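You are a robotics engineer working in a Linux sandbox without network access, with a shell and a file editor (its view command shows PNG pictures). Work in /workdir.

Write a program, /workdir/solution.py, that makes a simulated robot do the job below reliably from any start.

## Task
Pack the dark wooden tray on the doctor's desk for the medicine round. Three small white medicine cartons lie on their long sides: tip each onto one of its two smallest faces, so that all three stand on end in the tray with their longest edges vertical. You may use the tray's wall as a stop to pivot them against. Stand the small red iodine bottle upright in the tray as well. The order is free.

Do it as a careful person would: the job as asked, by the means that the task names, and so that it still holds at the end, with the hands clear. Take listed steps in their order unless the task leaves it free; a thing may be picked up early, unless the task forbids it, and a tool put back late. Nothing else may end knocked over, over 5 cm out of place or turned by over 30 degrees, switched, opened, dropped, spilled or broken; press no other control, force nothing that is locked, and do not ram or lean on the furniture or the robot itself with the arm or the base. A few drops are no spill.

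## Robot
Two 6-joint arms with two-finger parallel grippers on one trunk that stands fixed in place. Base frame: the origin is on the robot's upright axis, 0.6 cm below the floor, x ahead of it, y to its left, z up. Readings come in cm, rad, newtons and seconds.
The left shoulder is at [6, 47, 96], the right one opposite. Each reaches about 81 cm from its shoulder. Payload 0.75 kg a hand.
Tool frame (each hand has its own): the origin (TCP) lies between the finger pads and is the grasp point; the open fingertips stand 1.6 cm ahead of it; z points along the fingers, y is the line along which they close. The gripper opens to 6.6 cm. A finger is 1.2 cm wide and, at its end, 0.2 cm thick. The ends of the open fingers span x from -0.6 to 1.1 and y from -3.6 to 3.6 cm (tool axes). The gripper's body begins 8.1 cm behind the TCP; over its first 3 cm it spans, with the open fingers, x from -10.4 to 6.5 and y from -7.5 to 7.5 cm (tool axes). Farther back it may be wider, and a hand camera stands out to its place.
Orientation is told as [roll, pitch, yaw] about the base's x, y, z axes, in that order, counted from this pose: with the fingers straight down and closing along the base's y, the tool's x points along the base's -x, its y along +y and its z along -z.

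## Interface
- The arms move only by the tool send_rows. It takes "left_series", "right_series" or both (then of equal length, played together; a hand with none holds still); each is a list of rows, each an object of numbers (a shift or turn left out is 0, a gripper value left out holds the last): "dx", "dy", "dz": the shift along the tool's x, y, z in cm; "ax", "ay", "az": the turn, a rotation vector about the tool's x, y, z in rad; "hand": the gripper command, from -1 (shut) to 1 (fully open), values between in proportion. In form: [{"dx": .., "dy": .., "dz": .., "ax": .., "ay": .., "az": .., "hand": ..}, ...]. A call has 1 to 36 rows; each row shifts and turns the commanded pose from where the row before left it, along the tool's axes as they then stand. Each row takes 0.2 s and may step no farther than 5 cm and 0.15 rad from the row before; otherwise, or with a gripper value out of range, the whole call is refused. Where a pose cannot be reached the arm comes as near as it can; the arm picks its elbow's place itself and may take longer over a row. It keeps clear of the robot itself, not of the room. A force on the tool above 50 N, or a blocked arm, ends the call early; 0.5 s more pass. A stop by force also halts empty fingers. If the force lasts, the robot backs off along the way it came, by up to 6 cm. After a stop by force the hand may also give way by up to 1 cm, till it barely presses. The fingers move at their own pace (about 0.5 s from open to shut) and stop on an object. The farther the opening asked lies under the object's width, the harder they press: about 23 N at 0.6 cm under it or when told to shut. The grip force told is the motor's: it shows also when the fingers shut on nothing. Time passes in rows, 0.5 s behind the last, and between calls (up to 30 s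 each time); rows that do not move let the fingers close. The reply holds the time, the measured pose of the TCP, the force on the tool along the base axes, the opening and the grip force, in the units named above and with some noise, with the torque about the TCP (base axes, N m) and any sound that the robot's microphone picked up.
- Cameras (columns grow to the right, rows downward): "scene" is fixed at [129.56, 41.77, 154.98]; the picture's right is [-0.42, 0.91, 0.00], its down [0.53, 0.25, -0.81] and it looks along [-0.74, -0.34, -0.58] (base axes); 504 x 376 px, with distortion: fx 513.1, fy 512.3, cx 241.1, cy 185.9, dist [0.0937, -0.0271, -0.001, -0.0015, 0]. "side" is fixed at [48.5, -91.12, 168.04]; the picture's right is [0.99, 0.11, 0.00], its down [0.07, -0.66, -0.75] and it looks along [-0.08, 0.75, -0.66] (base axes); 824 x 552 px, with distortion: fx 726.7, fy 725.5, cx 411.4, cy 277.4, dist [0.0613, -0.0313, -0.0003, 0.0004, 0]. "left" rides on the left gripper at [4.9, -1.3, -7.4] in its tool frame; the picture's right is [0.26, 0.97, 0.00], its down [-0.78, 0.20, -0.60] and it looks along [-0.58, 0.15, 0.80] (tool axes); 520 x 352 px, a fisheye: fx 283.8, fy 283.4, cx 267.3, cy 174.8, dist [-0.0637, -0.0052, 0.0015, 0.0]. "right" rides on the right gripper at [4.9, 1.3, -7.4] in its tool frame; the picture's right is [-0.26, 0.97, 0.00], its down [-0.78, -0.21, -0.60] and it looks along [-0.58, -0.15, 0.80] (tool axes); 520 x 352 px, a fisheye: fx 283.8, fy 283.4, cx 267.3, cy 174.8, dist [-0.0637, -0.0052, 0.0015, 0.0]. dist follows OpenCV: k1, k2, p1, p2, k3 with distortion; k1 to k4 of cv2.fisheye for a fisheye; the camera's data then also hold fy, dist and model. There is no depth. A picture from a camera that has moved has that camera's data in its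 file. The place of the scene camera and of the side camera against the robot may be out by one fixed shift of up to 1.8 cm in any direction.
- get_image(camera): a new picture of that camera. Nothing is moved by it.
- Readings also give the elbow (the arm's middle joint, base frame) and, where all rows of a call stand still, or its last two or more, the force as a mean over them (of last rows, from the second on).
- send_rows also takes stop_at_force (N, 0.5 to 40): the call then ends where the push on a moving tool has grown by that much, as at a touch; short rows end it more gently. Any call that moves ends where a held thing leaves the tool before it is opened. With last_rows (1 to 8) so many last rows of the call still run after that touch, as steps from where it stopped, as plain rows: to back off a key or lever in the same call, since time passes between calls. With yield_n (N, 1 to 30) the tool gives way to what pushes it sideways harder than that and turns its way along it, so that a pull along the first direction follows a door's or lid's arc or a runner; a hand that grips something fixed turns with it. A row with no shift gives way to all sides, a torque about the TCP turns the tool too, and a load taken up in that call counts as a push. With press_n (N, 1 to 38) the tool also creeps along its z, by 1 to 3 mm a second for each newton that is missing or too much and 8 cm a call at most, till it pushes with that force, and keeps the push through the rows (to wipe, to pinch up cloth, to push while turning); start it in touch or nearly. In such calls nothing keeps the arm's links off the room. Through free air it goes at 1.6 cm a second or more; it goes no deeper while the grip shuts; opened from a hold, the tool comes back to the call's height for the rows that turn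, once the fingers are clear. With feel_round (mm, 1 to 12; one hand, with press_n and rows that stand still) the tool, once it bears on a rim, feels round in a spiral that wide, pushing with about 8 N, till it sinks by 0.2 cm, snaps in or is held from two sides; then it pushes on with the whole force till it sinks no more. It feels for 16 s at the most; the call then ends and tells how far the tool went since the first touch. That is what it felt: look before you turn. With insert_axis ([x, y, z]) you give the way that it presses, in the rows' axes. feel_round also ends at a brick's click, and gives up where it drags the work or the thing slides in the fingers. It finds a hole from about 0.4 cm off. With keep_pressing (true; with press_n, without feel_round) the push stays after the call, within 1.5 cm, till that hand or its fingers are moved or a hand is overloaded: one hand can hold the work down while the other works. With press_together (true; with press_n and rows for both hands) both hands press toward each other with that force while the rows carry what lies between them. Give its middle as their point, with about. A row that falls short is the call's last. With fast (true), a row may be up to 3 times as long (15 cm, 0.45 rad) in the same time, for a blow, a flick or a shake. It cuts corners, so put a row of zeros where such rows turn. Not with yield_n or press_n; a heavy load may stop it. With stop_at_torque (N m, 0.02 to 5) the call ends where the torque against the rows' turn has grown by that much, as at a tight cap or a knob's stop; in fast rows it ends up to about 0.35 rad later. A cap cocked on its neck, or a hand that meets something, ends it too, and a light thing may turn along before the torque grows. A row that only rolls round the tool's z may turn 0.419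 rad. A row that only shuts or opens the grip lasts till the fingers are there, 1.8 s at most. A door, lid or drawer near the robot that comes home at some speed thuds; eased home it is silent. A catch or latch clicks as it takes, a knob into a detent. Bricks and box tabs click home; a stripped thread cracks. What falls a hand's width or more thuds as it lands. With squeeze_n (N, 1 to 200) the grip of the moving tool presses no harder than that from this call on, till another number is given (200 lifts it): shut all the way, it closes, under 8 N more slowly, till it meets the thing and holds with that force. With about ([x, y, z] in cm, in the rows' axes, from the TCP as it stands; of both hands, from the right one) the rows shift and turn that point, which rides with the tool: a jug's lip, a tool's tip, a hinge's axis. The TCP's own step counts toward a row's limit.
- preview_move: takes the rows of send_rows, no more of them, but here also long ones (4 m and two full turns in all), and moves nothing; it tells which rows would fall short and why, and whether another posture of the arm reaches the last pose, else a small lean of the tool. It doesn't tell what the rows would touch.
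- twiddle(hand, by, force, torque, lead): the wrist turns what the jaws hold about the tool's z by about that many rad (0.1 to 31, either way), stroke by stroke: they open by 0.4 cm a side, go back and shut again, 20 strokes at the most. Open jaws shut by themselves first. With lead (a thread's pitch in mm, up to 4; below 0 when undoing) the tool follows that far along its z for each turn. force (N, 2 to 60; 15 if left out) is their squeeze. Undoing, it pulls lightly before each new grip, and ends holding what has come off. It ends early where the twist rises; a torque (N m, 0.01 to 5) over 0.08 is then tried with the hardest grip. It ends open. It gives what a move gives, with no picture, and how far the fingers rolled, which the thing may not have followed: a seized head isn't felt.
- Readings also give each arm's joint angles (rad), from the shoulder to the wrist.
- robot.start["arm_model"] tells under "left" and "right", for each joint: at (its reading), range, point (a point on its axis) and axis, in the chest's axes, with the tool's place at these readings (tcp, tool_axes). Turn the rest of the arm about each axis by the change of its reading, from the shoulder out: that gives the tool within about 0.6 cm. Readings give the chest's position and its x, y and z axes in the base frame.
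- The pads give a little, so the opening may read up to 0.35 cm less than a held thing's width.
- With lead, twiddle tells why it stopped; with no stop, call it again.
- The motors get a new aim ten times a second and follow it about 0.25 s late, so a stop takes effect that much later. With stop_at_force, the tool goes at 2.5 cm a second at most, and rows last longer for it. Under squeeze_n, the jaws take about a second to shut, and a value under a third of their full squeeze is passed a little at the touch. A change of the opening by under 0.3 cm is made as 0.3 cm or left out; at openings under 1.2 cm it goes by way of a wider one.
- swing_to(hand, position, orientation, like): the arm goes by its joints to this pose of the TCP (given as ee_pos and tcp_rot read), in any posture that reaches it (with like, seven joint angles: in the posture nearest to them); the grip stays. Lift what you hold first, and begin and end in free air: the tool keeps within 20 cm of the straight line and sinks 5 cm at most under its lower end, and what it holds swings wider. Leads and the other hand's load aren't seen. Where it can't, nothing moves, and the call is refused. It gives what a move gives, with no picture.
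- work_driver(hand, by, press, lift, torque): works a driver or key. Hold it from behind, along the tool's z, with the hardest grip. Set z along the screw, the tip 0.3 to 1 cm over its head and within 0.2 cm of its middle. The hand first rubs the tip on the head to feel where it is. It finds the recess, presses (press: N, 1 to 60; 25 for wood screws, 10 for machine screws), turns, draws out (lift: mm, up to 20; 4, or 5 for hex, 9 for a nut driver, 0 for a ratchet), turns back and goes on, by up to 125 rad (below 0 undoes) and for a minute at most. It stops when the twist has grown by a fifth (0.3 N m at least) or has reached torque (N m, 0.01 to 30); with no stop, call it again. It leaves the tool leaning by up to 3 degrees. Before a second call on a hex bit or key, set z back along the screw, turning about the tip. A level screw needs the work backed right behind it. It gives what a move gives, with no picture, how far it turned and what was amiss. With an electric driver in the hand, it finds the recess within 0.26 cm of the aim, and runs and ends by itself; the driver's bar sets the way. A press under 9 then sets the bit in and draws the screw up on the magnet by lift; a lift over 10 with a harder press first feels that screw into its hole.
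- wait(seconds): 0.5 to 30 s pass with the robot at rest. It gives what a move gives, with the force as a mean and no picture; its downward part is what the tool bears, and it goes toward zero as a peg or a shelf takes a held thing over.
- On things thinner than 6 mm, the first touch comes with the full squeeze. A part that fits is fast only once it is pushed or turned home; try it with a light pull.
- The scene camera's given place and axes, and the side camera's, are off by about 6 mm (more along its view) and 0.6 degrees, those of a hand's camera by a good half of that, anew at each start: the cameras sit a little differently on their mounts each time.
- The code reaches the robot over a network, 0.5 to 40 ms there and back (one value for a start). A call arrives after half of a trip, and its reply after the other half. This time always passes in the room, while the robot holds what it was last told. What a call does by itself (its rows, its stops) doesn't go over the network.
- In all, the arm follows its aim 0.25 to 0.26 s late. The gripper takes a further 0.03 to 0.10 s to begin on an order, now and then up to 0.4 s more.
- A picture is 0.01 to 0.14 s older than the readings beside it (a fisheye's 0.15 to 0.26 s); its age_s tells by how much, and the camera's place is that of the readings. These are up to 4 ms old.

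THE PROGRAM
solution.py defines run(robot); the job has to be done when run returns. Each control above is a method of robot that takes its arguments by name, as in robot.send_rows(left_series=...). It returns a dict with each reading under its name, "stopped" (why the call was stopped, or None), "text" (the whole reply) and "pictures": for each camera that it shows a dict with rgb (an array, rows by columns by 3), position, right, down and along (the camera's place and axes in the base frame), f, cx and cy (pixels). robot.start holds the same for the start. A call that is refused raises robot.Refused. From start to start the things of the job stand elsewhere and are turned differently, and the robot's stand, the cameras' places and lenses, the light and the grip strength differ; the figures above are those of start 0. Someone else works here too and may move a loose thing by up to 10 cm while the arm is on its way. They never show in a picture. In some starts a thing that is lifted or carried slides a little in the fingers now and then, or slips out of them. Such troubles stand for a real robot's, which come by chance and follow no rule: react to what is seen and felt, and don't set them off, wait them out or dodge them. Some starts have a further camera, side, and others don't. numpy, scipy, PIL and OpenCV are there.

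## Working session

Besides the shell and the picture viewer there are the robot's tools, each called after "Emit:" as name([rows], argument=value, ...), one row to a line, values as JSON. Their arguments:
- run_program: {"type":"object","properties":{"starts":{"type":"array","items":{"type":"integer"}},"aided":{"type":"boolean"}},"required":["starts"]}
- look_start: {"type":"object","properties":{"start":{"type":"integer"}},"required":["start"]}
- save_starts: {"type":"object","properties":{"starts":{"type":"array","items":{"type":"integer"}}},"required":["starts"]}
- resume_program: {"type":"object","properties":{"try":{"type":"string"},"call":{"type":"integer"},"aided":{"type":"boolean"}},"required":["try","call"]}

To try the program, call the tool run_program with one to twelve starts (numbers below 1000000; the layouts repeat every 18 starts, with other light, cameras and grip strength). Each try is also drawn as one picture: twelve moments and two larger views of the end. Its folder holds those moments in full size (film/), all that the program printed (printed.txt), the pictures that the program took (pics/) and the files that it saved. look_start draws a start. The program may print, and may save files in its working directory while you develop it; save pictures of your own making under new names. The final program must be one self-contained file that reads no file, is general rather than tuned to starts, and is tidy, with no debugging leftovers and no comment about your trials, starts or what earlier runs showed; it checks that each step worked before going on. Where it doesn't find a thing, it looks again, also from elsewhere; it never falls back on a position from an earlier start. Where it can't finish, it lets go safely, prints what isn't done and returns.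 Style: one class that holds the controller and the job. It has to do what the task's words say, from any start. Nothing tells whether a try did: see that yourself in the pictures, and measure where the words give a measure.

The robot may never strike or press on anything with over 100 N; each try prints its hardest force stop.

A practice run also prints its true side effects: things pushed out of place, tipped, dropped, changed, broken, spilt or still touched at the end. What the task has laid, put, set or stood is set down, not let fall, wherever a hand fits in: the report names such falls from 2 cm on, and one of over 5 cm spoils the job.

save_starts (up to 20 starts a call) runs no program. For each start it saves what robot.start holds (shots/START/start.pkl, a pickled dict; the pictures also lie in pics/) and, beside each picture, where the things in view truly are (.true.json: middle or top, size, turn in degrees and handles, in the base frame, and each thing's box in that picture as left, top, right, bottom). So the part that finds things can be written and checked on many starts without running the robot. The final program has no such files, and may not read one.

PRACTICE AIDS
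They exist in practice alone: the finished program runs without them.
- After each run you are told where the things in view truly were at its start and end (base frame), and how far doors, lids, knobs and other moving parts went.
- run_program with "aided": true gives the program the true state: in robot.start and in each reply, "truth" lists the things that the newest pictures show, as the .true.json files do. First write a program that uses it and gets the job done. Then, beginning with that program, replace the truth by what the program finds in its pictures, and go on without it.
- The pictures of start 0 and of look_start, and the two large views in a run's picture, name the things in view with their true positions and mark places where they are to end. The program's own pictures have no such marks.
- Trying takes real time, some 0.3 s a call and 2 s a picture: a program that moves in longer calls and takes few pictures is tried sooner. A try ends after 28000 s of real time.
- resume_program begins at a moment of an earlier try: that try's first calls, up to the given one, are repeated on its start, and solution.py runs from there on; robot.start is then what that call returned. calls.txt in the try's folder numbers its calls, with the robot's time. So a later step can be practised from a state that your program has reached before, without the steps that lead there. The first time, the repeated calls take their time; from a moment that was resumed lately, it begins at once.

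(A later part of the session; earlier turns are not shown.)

View /workdir/v/a.png

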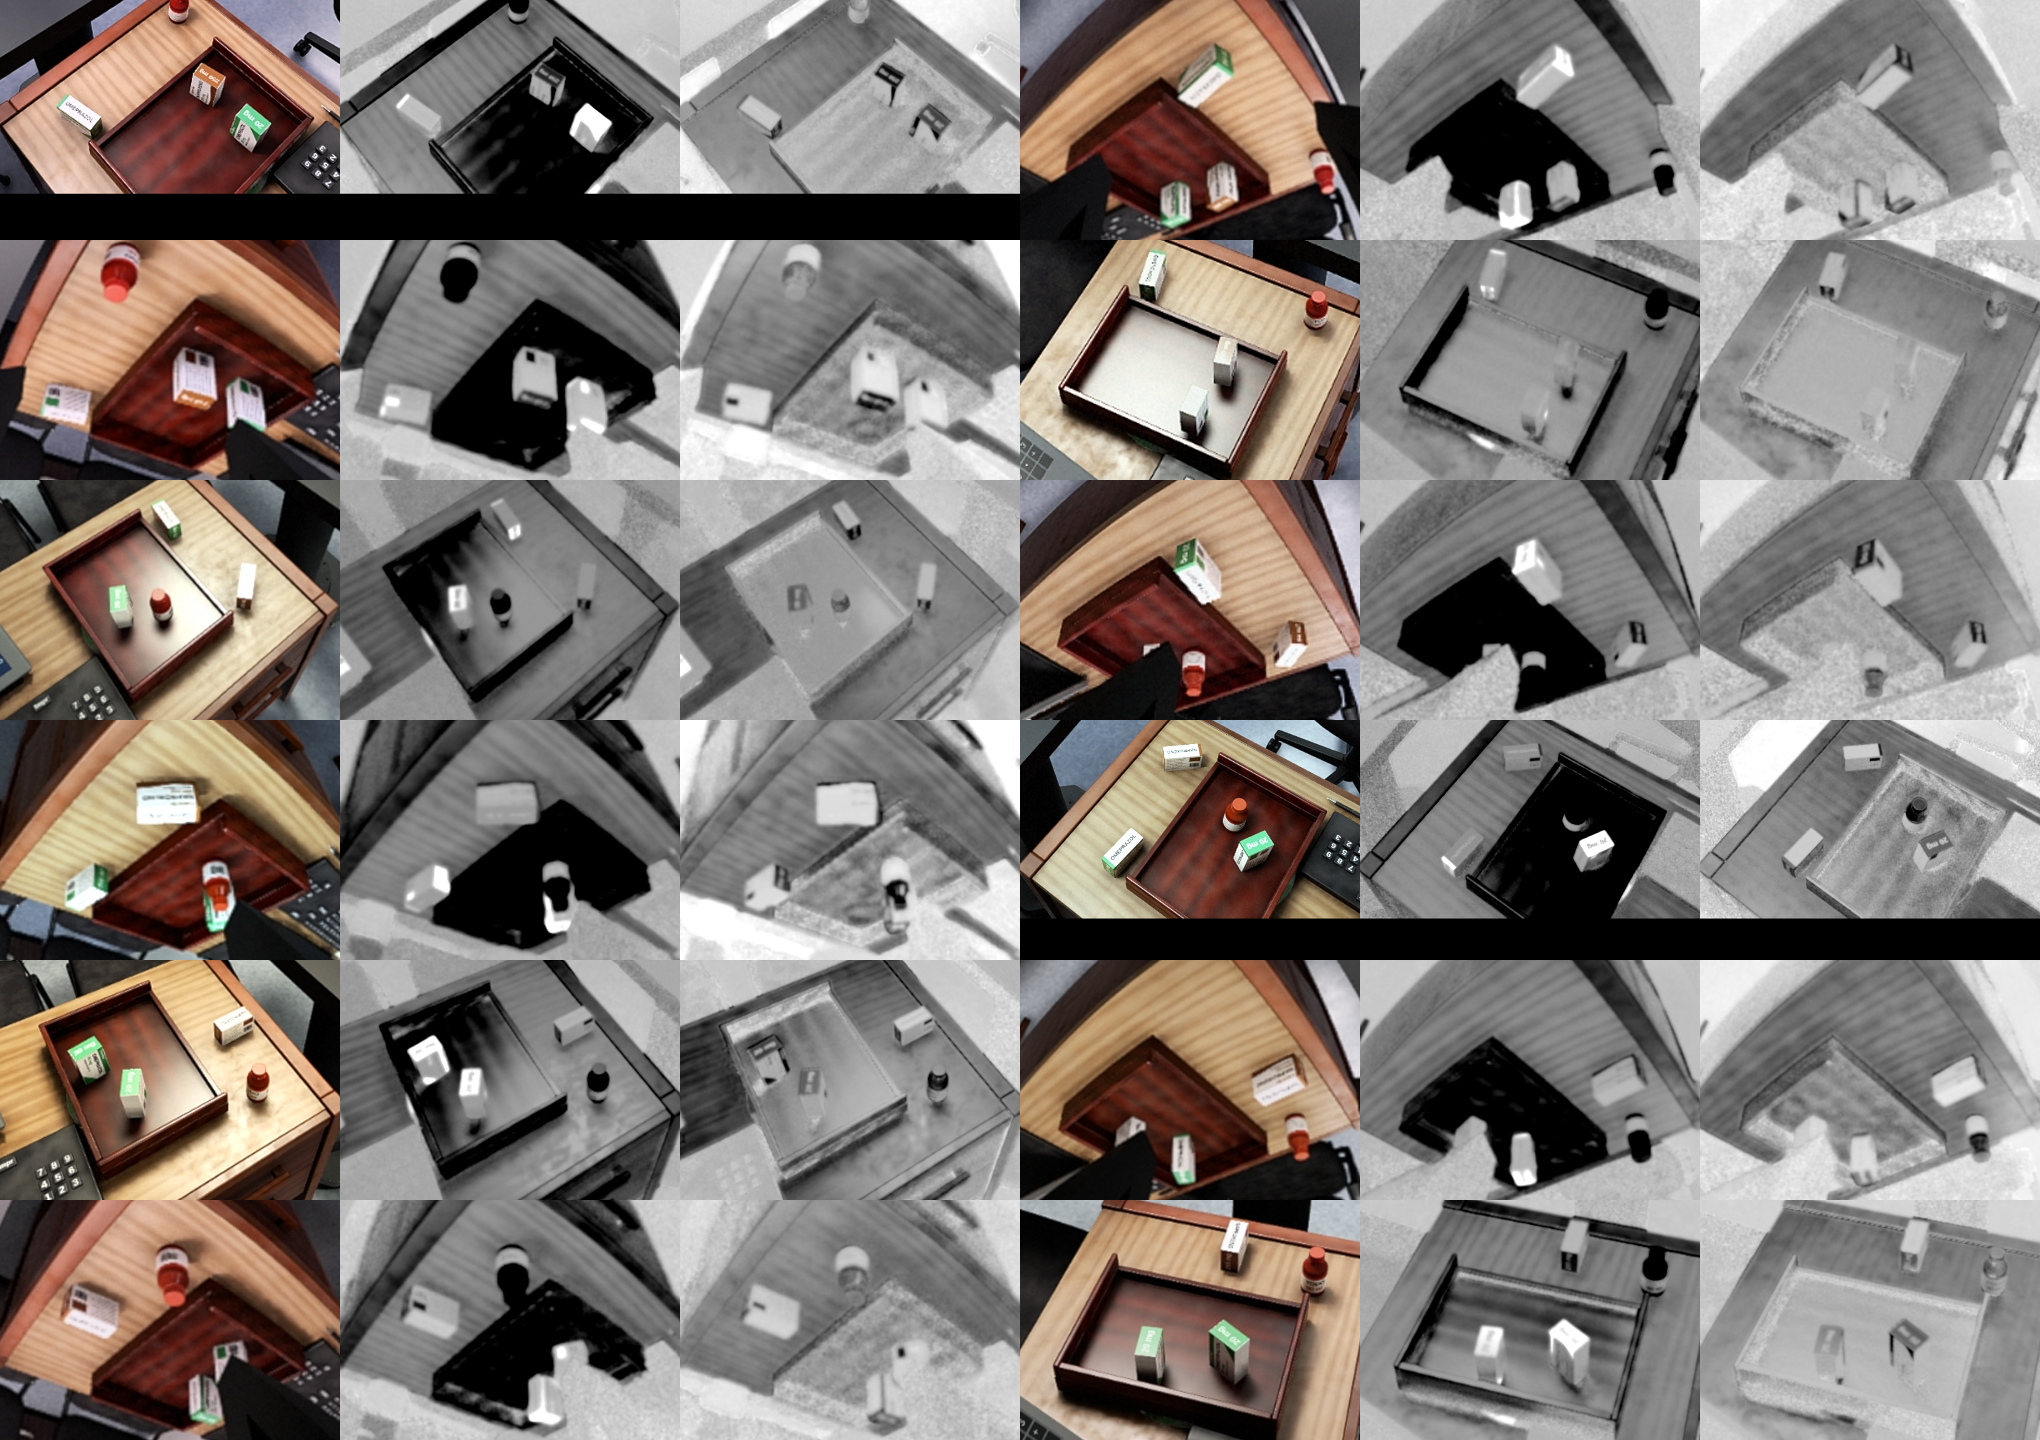

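```bash
cd /workdir/dev; ls -la; cat p0_head.py p0b_shapes.py p3_init.py p1_arm.py
```

```text
total 160
drwxr-xr-x 2 agent agent  4096 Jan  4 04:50 .
drwxr-xr-x 8 agent agent  4096 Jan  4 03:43 ..
-rw-r--r-- 1 agent agent  1197 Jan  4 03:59 a.txt
-rw-r--r-- 1 agent agent  3616 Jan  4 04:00 aided1.py
-rw-r--r-- 1 agent agent  4972 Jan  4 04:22 aided2.py
-rw-r--r-- 1 agent agent  1273 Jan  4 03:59 b.txt
-rw-r--r-- 1 agent agent  2363 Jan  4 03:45 cam.py
-rw-r--r-- 1 agent agent   318 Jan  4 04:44 data.py
-rw-r--r-- 1 agent agent   512 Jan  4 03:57 devlib.py
-rw-r--r-- 1 agent agent  1693 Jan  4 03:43 explore1.py
-rw-r--r-- 1 agent agent   941 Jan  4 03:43 job1.py
-rw-r--r-- 1 agent agent   816 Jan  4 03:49 job2.py
-rw-r--r-- 1 agent agent  1597 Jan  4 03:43 kin.py
-rw-r--r-- 1 agent agent  2558 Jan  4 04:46 lab.py
-rw-r--r-- 1 agent agent  5263 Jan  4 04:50 p0_head.py
-rw-r--r-- 1 agent agent  4296 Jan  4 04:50 p0b_shapes.py
-rw-r--r-- 1 agent agent  6001 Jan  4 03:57 p1_arm.py
-rw-r--r-- 1 agent agent 13404 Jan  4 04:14 p2_plan.py
-rw-r--r-- 1 agent agent  1156 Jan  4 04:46 p3_init.py
-rw-r--r-- 1 agent agent  6831 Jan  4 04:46 p5_vision.py
-rw-r--r-- 1 agent agent   584 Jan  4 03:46 t1.py
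-rw-r--r-- 1 agent agent  3192 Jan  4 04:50 t10.py
-rw-r--r-- 1 agent agent  1392 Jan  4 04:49 t11.py
-rw-r--r-- 1 agent agent  1115 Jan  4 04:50 t12.py
-rw-r--r-- 1 agent agent   873 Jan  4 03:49 t2.py
-rw-r--r-- 1 agent agent   368 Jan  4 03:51 t3.py
-rw-r--r-- 1 agent agent   725 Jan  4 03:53 t4.py
-rw-r--r-- 1 agent agent   823 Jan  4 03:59 t5.py
-rw-r--r-- 1 agent agent   961 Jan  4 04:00 t6.py
-rw-r--r-- 1 agent agent   346 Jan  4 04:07 t7.py
-rw-r--r-- 1 agent agent  1875 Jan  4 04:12 t8.py
-rw-r--r-- 1 agent agent   893 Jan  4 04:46 t9.py
"""Stand three medicine cartons on end, and the iodine bottle upright, in the wooden tray.

A carton is gripped across its thickness with the hand leaning one way, turned by a
right angle in the air and set down with the hand leaning the other way. Things and
cameras are located by fitting shape models to the edges in the pictures.
Lengths are in cm and angles in rad.
"""
import itertools
import math
from types import SimpleNamespace as Record

import cv2
import numpy as np
from scipy.spatial.transform import Rotation

UP = np.array([0.0, 0.0, 1.0])
EYE = np.eye(3)
BALL = np.array([way for way in itertools.product((-1, 0, 1), repeat=3) if any(way)], float)
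BALL /= np.linalg.norm(BALL, axis=1, keepdims=True)

# The robot. Joints: waist, shoulder, elbow, forearm roll, wrist pitch, wrist roll.
SIDE = {"left": -1.0, "right": 1.0}
UPPER_ARM, ELBOW_OFFSET, FOREARM, HAND = math.hypot(30, 6), math.atan2(6, 30), 30.0, 19.98
JOINT_MIN = np.array([-1.0, -1.5, 0.42, -2.8, 0.28, -2.95])
JOINT_MAX = np.array([2.0, 1.15, 2.9, 2.8, 2.12, 2.95])
FINGERS_DOWN = np.diag([-1.0, 1.0, -1.0])
FULL_OPENING = 6.6
DECK = (np.array([-5.0, 0.0, 80.5]), np.array([21.0, 62.0, 3.0]))
# Parts of the hand in tool axes, each given by two cross-sections (x from, to, y from, to, z).
# A finger's y counts from its pad.
FINGER_PARTS = [((-0.6, 1.1, 0.0, 0.3, 1.6), (-3.1, 3.2, 0.6, 2.8, -5.3)),
                ((-3.1, 3.2, 0.6, 2.8, -5.3), (-2.2, 2.2, 0.6, 2.8, -7.7))]
BODY_PARTS = [((-2.3, 2.0, -7.6, 7.6, -7.7), (-3.0, 3.0, -7.6, 7.6, -10.4)),
              ((-3.7, 3.0, -3.0, 3.0, -10.4), (-3.7, 3.5, -3.5, 3.5, -22.0)),
              ((-10.5, -10.1, -2.5, 2.5, -9.9), (-11.3, -3.5, -2.5, 2.5, -12.1)),
              ((-11.3, -3.5, -2.5, 2.5, -12.1), (-7.5, -3.5, -2.5, 2.5, -14.2)),
              ((4.3, 5.9, -2.4, 2.4, -7.4), (2.0, 6.5, -2.4, 2.4, -8.8))]

# The things, as half sizes; their own z is the axis that has to end vertical.
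HALF = {"carton": np.array([1.5, 2.5, 3.9]), "bottle": np.array([2.0, 2.0, 4.25])}
BOTTLE_RINGS = [(0, 0, True), (1, 0, True), (1, 0.7, True), (1, 3.9, True), (1, 5.3, False), (0.62, 6.6, False),
                (0.65, 8.5, True), (0, 8.5, True)]
POSTURE = {"end": EYE,
           "side": np.array([[0.0, 0.0, 1.0], [1.0, 0.0, 0.0], [0.0, 1.0, 0.0]]),
           "flat": np.array([[0.0, 0.0, 1.0], [0.0, -1.0, 0.0], [1.0, 0.0, 0.0]])}
# The tray's x runs from its low front wall to its back wall; z counts from the desk.
TRAY_X, TRAY_Y, TRAY_WALL = 11.5, 16.0, 1.2
TRAY_FOOT, TRAY_FLOOR, TRAY_FRONT, TRAY_RIM = 0.3, 1.3, 3.5, 6.1

SQUEEZE = {"carton": 8.0, "bottle": 14.0}
HOVER = {"pick": 6.5, "place": 3.5}


def turn(vector):
    """Rotation matrix of a rotation vector."""
    return cv2.Rodrigues(np.asarray(vector, float))[0]


def turn_between(start, end):
    """Rotation vector, in the base frame, that takes one set of axes to another."""
    return Rotation.from_matrix(end @ start.T).as_rotvec()


def about_z(angle):
    c, s = math.cos(angle), math.sin(angle)
    return np.array([[c, -s, 0.0], [s, c, 0.0], [0.0, 0.0, 1.0]])


def about_y(angle):
    c, s = math.cos(angle), math.sin(angle)
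    return np.array([[c, 0.0, s], [0.0, 1.0, 0.0], [-s, 0.0, c]])


def tool_axes(heading, lean):
    """Tool axes with level jaws; the fingers point down and, by lean, towards heading."""
    return about_z(heading) @ about_y(-lean) @ FINGERS_DOWN


def pose(p, R):
    return Record(p=np.asarray(p, float), R=R)


def chain(a, b):
    """Pose b, given in the frame of a, in the frame that a is given in."""
    return pose(a.p + a.R @ b.p, a.R @ b.R)


def inverse(a):
    return pose(-a.R.T @ a.p, a.R.T)


def raised(a, height):
    return pose(a.p + height * UP, a.R)


def backed_off(tool, height):
    """A tool pose, raised; fingers that lean forward are also drawn back along themselves."""
    back = tool.R[:, 2] / tool.R[2, 2] if tool.R[2, 0] < 0 else UP
    return pose(tool.p + height * back, tool.R)


def block(frame, low, high):
    """Box between two corners of a frame."""
    low, high = np.asarray(low, float), np.asarray(high, float)
    return Record(p=frame.p + frame.R @ (low + high) / 2, R=frame.R, half=abs(high - low) / 2, round=False)


def lattice(near, far, spacing):
    """Points all over the surface of a part that is given by two cross-sections."""
    near, far = np.array(near), np.array(far)
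    extent = [max(near[1] - near[0], far[1] - far[0]), max(near[3] - near[2], far[3] - far[2]), abs(far[4] - near[4])]
    steps = np.stack(np.meshgrid(*[np.linspace(0, 1, int(e / spacing) + 2) for e in extent]), -1).reshape(-1, 3)
    a, b, c = steps[(steps % 1 == 0).any(axis=1)].T
    x0, x1, y0, y1, z = (near + c[:, None] * (far - near)).T
    return np.c_[x0 + a * (x1 - x0), y0 + b * (y1 - y0), z]


def distance(points, solid):
    """Distance of points from a box or a cylinder, negative inside it."""
    x, y, z = np.abs(solid.R.T @ (points.reshape(-1, 3) - solid.p).T)
    if solid.round:
        x, y = np.hypot(x, y), 0 * y
    x, y, z = x - solid.half[0], y - solid.half[1], z - solid.half[2]
    outside = np.sqrt(np.maximum(x, 0) ** 2 + np.maximum(y, 0) ** 2 + np.maximum(z, 0) ** 2)
    return (outside + np.minimum(np.maximum(np.maximum(x, y), z), 0)).reshape(points.shape[:-1])


def spaced(a, b, spacing):
    """Evenly spaced points between two."""
    count = max(round(np.linalg.norm(b - a) / spacing), 1)
    return a + (np.arange(count)[:, None] + 0.5) / count * (b - a)


def shape_of(lines, spacing):
    """Samples along edges, each given as (from, to, one face's normal, the other's, way out of the shape, sharp).

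    A sharp edge shows where either face is seen; any other only where just one is.
    """
    samples = [(point, (b - a) / np.linalg.norm(b - a), *rest) for a, b, *rest in lines for point in spaced(a, b, spacing)]
    points, tangents, one, two, bulges, sharp = map(np.array, zip(*samples))
    return Record(points=points, tangents=tangents, faces=np.array([one, two]), bulges=bulges, sharp=sharp)


def stacked(corners, rings, creased):
    """Edges of a shape made of scaled copies of a polygon; a ring is (scale, z, whether it is sharp)."""
    grid = np.array([[(x * scale, y * scale, z) for x, y in corners] for scale, z, _ in rings])
    after = np.roll(grid, -1, axis=1)
    normals = np.cross(after[1:] - grid[:-1], grid[1:] - after[:-1])
    normals /= np.linalg.norm(normals, axis=2, keepdims=True)
    for i, j in itertools.product(range(1, len(rings) - 1), range(len(corners))):
        face, below, beside = normals[i, j], normals[i - 1, j], normals[i, j - 1]
        yield grid[i, j], after[i, j], face, below, face + below, rings[i][2]
        if i < len(rings) - 2:
            yield grid[i, j], grid[i + 1, j], face, beside, (face + beside) / (1 + face @ beside), creased


def tray_lines():
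    """Edges at which a wall's dark face meets the desk or the wall's lit top."""
    for out, along, rim in ((-EYE[0], TRAY_Y * EYE[1], TRAY_FRONT), (EYE[0], TRAY_Y * EYE[1], TRAY_RIM),
                            (-EYE[1], TRAY_X * EYE[0], TRAY_RIM), (EYE[1], TRAY_X * EYE[0], TRAY_RIM)):
        foot, inner = out * [TRAY_X - 0.1, TRAY_Y, 0], 0.9 * along
        top = foot + (rim - 0.15) * UP
        yield top - inner, top + inner, out, 0 * UP, UP - out, False
        yield top - 1.1 * out - inner, top - 1.1 * out + inner, -out, 0 * UP, UP + out, False
        if out[0] < 1:
            yield foot + TRAY_FOOT * UP - along, foot + TRAY_FOOT * UP + along, out, -UP, out - UP, False


def shapes():
    x, y, z = HALF["carton"]
    carton = stacked([(x, y), (-x, y), (-x, -y), (x, -y)], [(0, -z, True), (1, -z, True), (1, z, True), (0, z, True)], True)
    radius, _, z = HALF["bottle"]
    circle = [(radius * math.cos(a), radius * math.sin(a)) for a in np.arange(16) * math.pi / 8]
    bottle = stacked(circle, [(scale, height - z, sharp) for scale, height, sharp in BOTTLE_RINGS], False)
    return {"carton": shape_of(carton, 0.9), "bottle": shape_of(bottle, 0.9), "tray": shape_of(tray_lines(), 1.5)}


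def project(view, points):
    """Pixels at which a camera sees points."""
    x, y, z = np.moveaxis((points - view.p) @ view.R, -1, 0)
    lens, k = view.lens, view.lens["dist"]
    if lens["model"] == "fisheye":
        radius = np.hypot(x, y) + 1e-6
        angle = np.arctan2(radius, z)
        s = np.minimum(angle, 1.3) ** 2
        scale = angle * (1 + s * (k[0] + s * (k[1] + s * (k[2] + s * k[3])))) / radius
        x, y = x * scale, y * scale
    else:
        x, y = x / np.maximum(z, 1), y / np.maximum(z, 1)
        s = np.minimum(x * x + y * y, 1)
        scale = 1 + s * (k[0] + s * (k[1] + s * k[4]))
        x, y = (x * scale + 2 * k[2] * x * y + k[3] * (s + 2 * x * x),
                y * scale + 2 * k[3] * x * y + k[2] * (s + 2 * y * y))
    return np.stack([lens["f"] * x + lens["cx"], lens["fy"] * y + lens["cy"]], -1)


def sample(image, pixels):
    """Values of an image at pixel places; zero outside it."""
    flat = pixels.reshape(-1, 2).astype(np.float32)
    padded = np.resize(flat, (len(flat) // 512 + 1, 512, 2))
    values = cv2.remap(image, padded, None, cv2.INTER_LINEAR).reshape(-1, *image.shape[2:])
    return values[:len(flat)].reshape(pixels.shape[:-1] + image.shape[2:])


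def tether(body, anchor, shift, twist):
    """Declare how far, along and about an anchor's axes, a body may truly be from where it is now."""
    body.anchor, body.expected = anchor, chain(inverse(anchor), body)
    body.slack = np.r_[np.broadcast_to(shift, 3), np.broadcast_to(twist, 3)]
    return body


class TrayPacker:
    """Controller for the two arms, and the job."""

    def __init__(self, robot):
        self.robot = robot
        self.finger = [lattice(*part, 1.3) for part in FINGER_PARTS]
        self.body = [lattice(*part, 2.2) for part in BODY_PARTS]
        self.shapes = shapes()
        self.arms = {}
        for name, side in SIDE.items():
            shoulder = np.add(robot.start["chest position"], robot.start["arm_model"][name]["point"][1])
            lag = np.array([[0.003, 0.026, 0.006, 0.002, 0.004, 0.005], [-0.003, -0.008, -0.010, -0.002, -0.004, -0.005]])
            arm = Record(name=name, side=side, shoulder=shoulder, lag=lag, rising=np.zeros(6, int), touching=False)
            arm.home = self.joints_for(arm, pose([22, -32 * side, 109], tool_axes(1.25 * side, 0.45)))
            self.arms[name] = arm
        self.read(robot.start)
        for arm in self.arms.values():
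            arm.command = arm.q.copy()
        self.cameras = list(robot.start["pictures"])
        self.tray, self.things, self.grip = None, [], None

    def other(self, arm):
        return self.arms["left" if arm.name == "right" else "right"]

    # ------------------------------------------------------------------ kinematics

    def forward(self, arm, q):
        """Tool pose at the given joint angles, with the places of elbow and wrist."""
        waist = about_z(arm.side * q[0])
        elbow = arm.shoulder + (waist @ about_y(q[1] + ELBOW_OFFSET))[:, 2] * UPPER_ARM
        forearm = waist @ about_y(q[1] + q[2])
        wrist = elbow + forearm[:, 2] * FOREARM
        axes = forearm @ about_z(arm.side * q[3]) @ about_y(q[4]) @ about_z(arm.side * q[5])
        return Record(p=wrist + axes[:, 2] * HAND, R=axes, elbow=elbow, wrist=wrist)

    def reach_wrist(self, arm, wrist):
        """Waist, shoulder and elbow angles that bring the wrist as near as can be to a point."""
        x, y, z = wrist - arm.shoulder
        cosine = (x * x + y * y + z * z - UPPER_ARM ** 2 - FOREARM ** 2) / (2 * UPPER_ARM * FOREARM)
        bend = math.acos(min(max(cosine, -1.0), 0.98))
        slope = math.atan2(math.hypot(x, y), z) - math.atan2(FOREARM * math.sin(bend),
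                                                             UPPER_ARM + FOREARM * math.cos(bend))
        return [arm.side * math.atan2(y, x), slope - ELBOW_OFFSET, bend + ELBOW_OFFSET]

    def joints_for(self, arm, tool):
        """Joint angles for a tool pose; they may lie outside the working range."""
        q = self.reach_wrist(arm, tool.p - tool.R[:, 2] * HAND)
        rest = (about_z(arm.side * q[0]) @ about_y(q[1] + q[2])).T @ tool.R
        return np.array(q + [arm.side * math.atan2(rest[1, 2], rest[0, 2]), math.acos(min(rest[2, 2], 1.0)),
                             arm.side * math.atan2(rest[2, 1], -rest[2, 0])])

    @staticmethod
    def joint_room(q):
        """How far joint angles are from the nearest end of their working range."""
        return min((q - JOINT_MIN).min(), (JOINT_MAX - q).min())

    def straight(self, arm, start, goal):
        """Joint path along which the tool goes in a straight line from joints start to a pose."""
        begin = self.forward(arm, start)
        shift, twist = goal.p - begin.p, turn_between(begin.R, goal.R)
        path = [self.joints_for(arm, pose(begin.p + t * shift, turn(t * twist) @ begin.R))
                for t in np.linspace(0, 1, 9)[1:]]
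        return np.unwrap([start] + path, axis=0)

    def sweep(self, arm, start, goal):
        """Joint path on which the wrist joints turn evenly and the tool keeps near the straight line."""
        begin, end = self.forward(arm, start), self.forward(arm, goal)
        path = []
        for t in np.linspace(0, 1, 21):
            q = start + t * (goal - start)
            for _ in range(4):
                now = self.forward(arm, q)
                q[:3] = self.reach_wrist(arm, now.wrist + 0.6 * (begin.p + t * (end.p - begin.p) - now.p))
            path.append(q)

    # ------------------------------------------------------------------ motion

    def read(self, reply):
        for arm in self.arms.values():
            arm.q = np.delete(np.array(reply[arm.name + "_joint angles"], float), 2)
            arm.opening = reply[arm.name + "_opening"]

    def send(self, arm, rows, **options):
        """Play rows; False if the robot ended them early."""
        for first in range(0, len(rows), 36):
            reply = self.robot.send_rows(**{arm.name + "_series": rows[first:first + 36]}, **options)
            self.read(reply)
            if reply["stopped"]:
                arm.command = arm.q.copy()
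                return False
        return True

    def follow(self, arm, path, pace):
        """Run along a joint path at up to pace cm a row, aiming ahead by each joint's friction lag."""
        tools = [self.forward(arm, q) for q in path]
        lengths = [max(np.linalg.norm(b.p - a.p), 22 * np.linalg.norm(turn_between(a.R, b.R)), 14 * abs(qb - qa).max())
                   for a, b, qa, qb in zip(tools, tools[1:], path, path[1:])]
        marks = np.r_[0, np.cumsum(np.array(lengths) + 1e-6)]
        t = np.linspace(0, 1, int(1.3 * marks[-1] / pace) + 3)[1:]
        aims = np.array([np.interp((0.4 * t + 0.6 * t * t * (3 - 2 * t)) * marks[-1], marks, q) for q in path.T]).T
        rows, turned_at, joints = [], arm.q.copy(), np.arange(6)
        lag, moved = arm.q - arm.command, np.zeros(6, bool)
        for aim in aims:
            going = abs(aim - turned_at) > 0.002
            arm.rising[going] = (aim > turned_at)[going]
            turned_at[going] = aim[going]
            moved |= going
            rows += self.rows_to(arm, aim - np.where(moved, arm.lag[arm.rising, joints], lag))
        done = self.send(arm, rows)
        if done and not arm.touching:
            arm.lag[arm.rising, joints] = np.where(moved, np.clip(arm.q - arm.command, -0.07, 0.07),
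                                                   arm.lag[arm.rising, joints])
        return done

    def rows_to(self, arm, command):
        """Rows that take the commanded pose to that of the given joint angles."""
        begin, end = self.forward(arm, arm.command), self.forward(arm, command)
        count = int(max(np.linalg.norm(end.p - begin.p) / 4.5, np.linalg.norm(turn_between(begin.R, end.R)) / 0.14)) + 1
        rows = []
        for q in np.linspace(arm.command, command, count + 1)[1:]:
            end = self.forward(arm, q)
            step = np.r_[begin.R.T @ (end.p - begin.p), begin.R.T @ turn_between(begin.R, end.R)]
            rows.append(dict(zip(("dx", "dy", "dz", "ax", "ay", "az"), step.tolist())))
            begin = end
        arm.command = command
        return rows

    def go_straight(self, arm, tool, pace=1.0):
        """Move the tool, as the joints read it, in a straight line."""
        return self.follow(arm, self.straight(arm, arm.q, tool), pace)

    def set_jaws(self, arm, opening, squeeze=None):
        options = {} if squeeze is None else {"squeeze_n": squeeze}
        self.send(arm, [{"hand": 2 * opening / FULL_OPENING - 1}] + [{"dx": 0.0}] * 3, **options)
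```

```bash
cd /workdir/dev; cat p2_plan.py
```

```text
    # ------------------------------------------------------------------ the scene as solids

    def in_tray(self, point):
        x, y, _ = (point - self.tray.p) @ self.tray.R
        return abs(x) < TRAY_X and abs(y) < TRAY_Y

    def resting(self, kind, posture, x, y, heading):
        """A thing that rests at a spot, on the desk or on the tray's floor."""
        axes = about_z(heading) @ POSTURE[posture]
        p = np.array([x, y, self.tray.p[2] + abs(axes[2]) @ HALF[kind]])
        p[2] += TRAY_FLOOR * self.in_tray(p)
        return Record(kind=kind, posture=posture, p=p, R=axes, half=HALF[kind], round=kind == "bottle")

    def packed(self, thing):
        return thing.posture == "end" and self.in_tray(thing.p)

    def tray_walls(self):
        x, y, w = TRAY_X, TRAY_Y, TRAY_WALL
        return [block(self.tray, (-x, -y, TRAY_FOOT), (w - x, y, TRAY_FRONT)),
                block(self.tray, (x - w, -y, TRAY_FOOT), (x, y, TRAY_RIM)),
                block(self.tray, (-x, -y, TRAY_FOOT), (x, w - y, TRAY_RIM)),
                block(self.tray, (-x, y - w, TRAY_FOOT), (x, y, TRAY_RIM))]

    def supports(self):
        return [block(self.tray, (-60, -80, -20), (80, 80, 0)),
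                block(self.tray, (-TRAY_X, -TRAY_Y, 0), (TRAY_X, TRAY_Y, TRAY_FLOOR))]

    def all_but(self, thing):
        return [other for other in self.things if other is not thing]

    def fixtures(self, arm):
        """What an arm always has to keep clear of: the tray's walls, the desk's far part and the robot."""
        idle = self.forward(self.other(arm), self.other(arm).home)
        return self.tray_walls() + [block(self.tray, (TRAY_X + 4, -60, 0), (80, 60, 60)),
                                    block(pose(DECK[0], EYE), -DECK[1] - 1.5, DECK[1] + 1.5),
                                    block(idle, (-15, -12, -27), (10, 12, 5))]

    def hand_parts(self, opening):
        """Surface points, in tool axes, of each convex part of the hand."""
        return self.body + [(finger + [0, opening / 2, 0]) * [1, way, 1] for way in (-1, 1) for finger in self.finger]

    def hand_cloud(self, tools, opening):
        """Points on the hand at these poses, with the room that each needs for the hand's errors."""
        points = np.vstack(self.hand_parts(opening))
        need = 0.3 + 0.07 * np.hypot(points[:, 0], points[:, 2])
        return Record(points=np.array([tool.p + points @ tool.R.T for tool in tools], np.float32), need=need, rooms={})

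    @staticmethod
    def load_cloud(kind, places):
        """Points on a thing at these poses."""
        x, y, z = HALF[kind] * ([0.9, 0.9, 1] if kind == "bottle" else 1)
        points = lattice((-x, x, -y, y, -z), (-x, x, -y, y, z), 1.8)
        return Record(points=np.array([place.p + points @ place.R.T for place in places]), need=0.0, rooms={})

    @staticmethod
    def room(cloud, solids):
        """For each pose of a cloud, the room that is left between it and the solids."""
        for solid in solids:
            if id(solid) not in cloud.rooms:
                cloud.rooms[id(solid)] = solid, (distance(cloud.points, solid) - cloud.need).min(axis=1)
        return np.min([cloud.rooms[id(solid)][1] for solid in solids] + [np.full(len(cloud.points), 99.0)], axis=0)

    # ------------------------------------------------------------------ planning

    @staticmethod
    def merit(room, enough):
        """Zero for enough room, falling ever faster below that, and minus infinity for none."""
        return np.where(room > 0, -np.maximum(1 - room / enough, 0) ** 2, -np.inf)

    def column_room(self, arm, tool):
        """Joint room on the way straight down to a tool pose; negative where that can't be done."""
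        low, high = self.joints_for(arm, tool), self.joints_for(arm, raised(tool, HOVER["pick"] + 1))
        return min(self.joint_room(low), self.joint_room(high)) if abs(high - low).max() < 1.2 else -1.0

    @staticmethod
    def grip_shapes(thing, arm, tipping):
        """Ways to put the jaws round a thing: (heading, lean, width, offset of the TCP from its middle)."""
        if thing.posture == "end" and thing.round:
            outward = math.atan2(*(thing.p - arm.shoulder)[1::-1])
            return [(outward + swing, lean, 4.0, 0.5 * UP)
                    for swing in np.radians([0, -25, 25, -50, 50, -80, 80]) for lean in np.radians([22, 35, 50])]
        if thing.posture == "end":
            return [(math.atan2(*(way * thing.R[1::-1, 1])), lean, 3.0, 2.0 * UP)
                    for way in (-1, 1) for lean in np.radians([-22, 0, 22, 35, 50])]
        axis = thing.R[:, 2]
        width = 4.0 if thing.round else 2 * abs(np.cross(UP, axis) @ thing.R) @ thing.half
        above = 0.3 if thing.round else max(abs(thing.R[2]) @ thing.half - 1.2, 0.5)
        if not tipping:
            ends, alongs, leans = (axis, -axis), (0.0,) if thing.round else (0.0, 2.0), (-22, 0, 22, 35)
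        elif thing.round:
            ends, alongs, leans = (axis,), (0.5,), (-40, -30)
        else:
            ends, alongs, leans = (axis, -axis), (1.9, 0.6), (-36, -28, -20)
        return [(math.atan2(end[1], end[0]), math.radians(lean), width, along * end + above * UP)
                for end in ends for along in alongs for lean in leans]

    def grips(self, thing, tipping=True):
        """The ways in which a hand can take a thing, were there no other loose things."""
        found = []
        for arm in self.arms.values():
            fixtures = self.fixtures(arm)
            for heading, lean, width, offset in self.grip_shapes(thing, arm, tipping):
                tool = pose(thing.p + offset, tool_axes(heading, lean))
                joint_room = self.column_room(arm, tool)
                if joint_room <= 0 or self.room(self.hand_cloud([tool], width), self.supports())[0] < -0.4:
                    continue
                for opening in {min(width + gap, FULL_OPENING) for gap in (1.8, 2.6, 3.6)}:
                    cloud = self.hand_cloud([tool, raised(tool, 3), backed_off(tool, 3), backed_off(tool, HOVER["pick"])],
                                            opening)
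                    room = min(self.room(cloud, fixtures).min(), (opening - width) / 2 - 0.3)
                    if room > 0:
                        found.append(Record(
                            arm=arm, thing=thing, tool=tool, lean=lean, width=width, opening=opening, cloud=cloud,
                            room=room, merit=self.merit(joint_room, 0.2), held=chain(inverse(tool), thing),
                            end_lean=lean + (math.pi / 2 if tipping and thing.posture != "end" else 0)))
        return found

    def grip_merit(self, grip, others):
        return grip.merit + 3 * self.merit(min(grip.room, self.room(grip.cloud, others).min()), 1.4)

    def set_down(self, grip, lean, x, y, heading):
        """Poses of the tool and of what it holds when that is lowered onto a spot."""
        axes = tool_axes(heading, lean)
        thing = Record(**{**vars(grip.thing), "R": axes @ grip.held.R})
        thing.posture = self.posture_of(thing)
        spot = np.array([x, y, self.tray.p[2]])
        thing.p = spot + (TRAY_FLOOR * self.in_tray(spot) + self.depth(thing)) * UP
        return pose(thing.p - axes @ grip.held.p, axes), thing

    @staticmethod
    def posture_of(thing):
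        vertical = int(np.argmax(abs(thing.R[2])))
        return "end" if vertical == 2 else "side" if vertical == 1 or thing.round else "flat"

    @staticmethod
    def depth(thing):
        """How far the lowest point of a thing lies under its middle."""
        if thing.round:
            return abs(thing.R[2, 2]) * thing.half[2] + math.hypot(*thing.R[2, :2]) * thing.half[0]
        return abs(thing.R[2]) @ thing.half

    def places(self, grip, lean):
        """The ways to set down in the tray what a grip holds, were there no other loose things."""
        arm, found = grip.arm, []
        for across, along in itertools.product((5.5, 2.0, -1.5, -5.0), np.linspace(-10.5, 10.5, 7)):
            x, y, _ = self.tray.p + self.tray.R @ [across, along, 0]
            outward = math.atan2(y - arm.shoulder[1], x - arm.shoulder[0])
            for swing in np.radians([0, -15, 15, -30, 30, -45, 45, -60, 60]):
                tool, thing = self.set_down(grip, lean, x, y, outward + swing)
                joint_room = self.column_room(arm, tool)
                if joint_room > 0:
                    found.append(Record(tool=tool, thing=thing, lean=lean, spot=(x, y, outward + swing),
                                        merit=self.merit(joint_room, 0.25) - 0.1 * abs(swing) + 0.02 * across))
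        if not found:
            return None
        return Record(options=found, solids=self.fixtures(arm), supports=self.supports(),
                      hand=self.hand_cloud([place.tool for place in found], min(grip.width + 3.0, FULL_OPENING)),
                      load=self.load_cloud(grip.thing.kind, [place.thing for place in found]))

    def best_places(self, places, others, count):
        """The best few of these places, each at another spot, among the given loose things: (merit, place)."""
        if places is None:
            return []
        merits = (np.array([place.merit for place in places.options])
                  + 3 * self.merit(self.room(places.hand, places.solids + places.supports + others), 2.0)
                  + 2 * self.merit(self.room(places.load, places.solids) - 1.0, 1.5)
                  + 2 * self.merit(self.room(places.load, others) - 1.0, 3.5))
        best = {}
        for index in np.argsort(-merits):
            if np.isfinite(merits[index]) and len(best) < count:
                best.setdefault(places.options[index].spot[:2], (merits[index], places.options[index]))
        return list(best.values())

    def route(self, arm, start, goal, opening, grip=None):
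        """The lowest clear joint path from joints start up, across and down to a tool pose, or None."""
        begin = self.forward(arm, start)
        solids = self.fixtures(arm) + self.supports() + self.all_but(grip and grip.thing)
        for rise in (0, 2, 4, 6, 9, 12, 16, 20):
            level = min(begin.p[2], goal.p[2]) + rise
            up = self.straight(arm, start, raised(begin, max(level - begin.p[2], 0)))
            down = self.straight(arm, self.joints_for(arm, goal), raised(goal, max(level - goal.p[2], 0)))[::-1]
            across = self.sweep(arm, up[-1], down[0])
            path = np.vstack([up, across[1:], down[1:]])
            if min(self.joint_room(q) for q in path) < min(self.joint_room(start), 0) - 0.1:
                continue
            tools = [self.forward(arm, q) for q in across]
            rooms = self.room(self.hand_cloud(tools, opening), solids)
            if grip:
                loads = self.load_cloud(grip.thing.kind, [chain(tool, grip.held) for tool in tools])
                rooms = np.minimum(rooms, self.room(loads, solids) - 0.5)
            if rooms.min() >= 1.5:
                return path
        return None

    def can_carry(self, grip, place):
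        start = self.joints_for(grip.arm, raised(grip.tool, HOVER["pick"]))
        return self.route(grip.arm, start, raised(place.tool, HOVER["place"]), grip.width, grip) is not None

    def plan(self):
        """Beam search over orders, grips and places: the first (grip, place) of the best way on, or None."""
        todo = [thing for thing in self.things if not self.packed(thing)]
        grips = {id(thing): self.grips(thing) for thing in todo}
        places, ways = {}, []
        beam = [Record(merit=0.0, todo=todo, done=[thing for thing in self.things if self.packed(thing)], first=None)]
        while beam:
            grown = []
            for way in beam:
                for thing in way.todo:
                    rest = [other for other in way.todo if other is not thing]
                    best = {}
                    for grip in grips[id(thing)]:
                        key = thing.posture, grip.arm.name, grip.lean, round(np.linalg.norm(grip.held.p), 1)
                        merit = self.grip_merit(grip, rest + way.done)
                        if merit > best.get(key, (-np.inf,))[0]:
                            best[key] = merit, grip
                    for key, (merit, grip) in best.items():
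                        if key not in places:
                            places[key] = self.places(grip, grip.end_lean)
                        grown += [Record(merit=way.merit + merit + more, todo=rest, done=way.done + [place.thing],
                                         first=way.first or (grip, place))
                                  for more, place in self.best_places(places[key], rest + way.done, 8)]
            beam = self.spread(grown)
            ways = beam + ways
        return next((way for way in ways if self.can_carry(*way.first)), None)

    @staticmethod
    def spread(ways):
        """The best ways, but few of those that have the same things left, and one for each set of spots."""
        kept = {}
        for way in sorted(ways, key=lambda way: -way.merit):
            group = kept.setdefault(tuple(id(thing) for thing in way.todo), {})
            if len(group) < 10:
                group.setdefault(frozenset(tuple(thing.p[:2].round()) for thing in way.done), way)
        return sorted((way for group in kept.values() for way in group.values()), key=lambda way: -way.merit)
```

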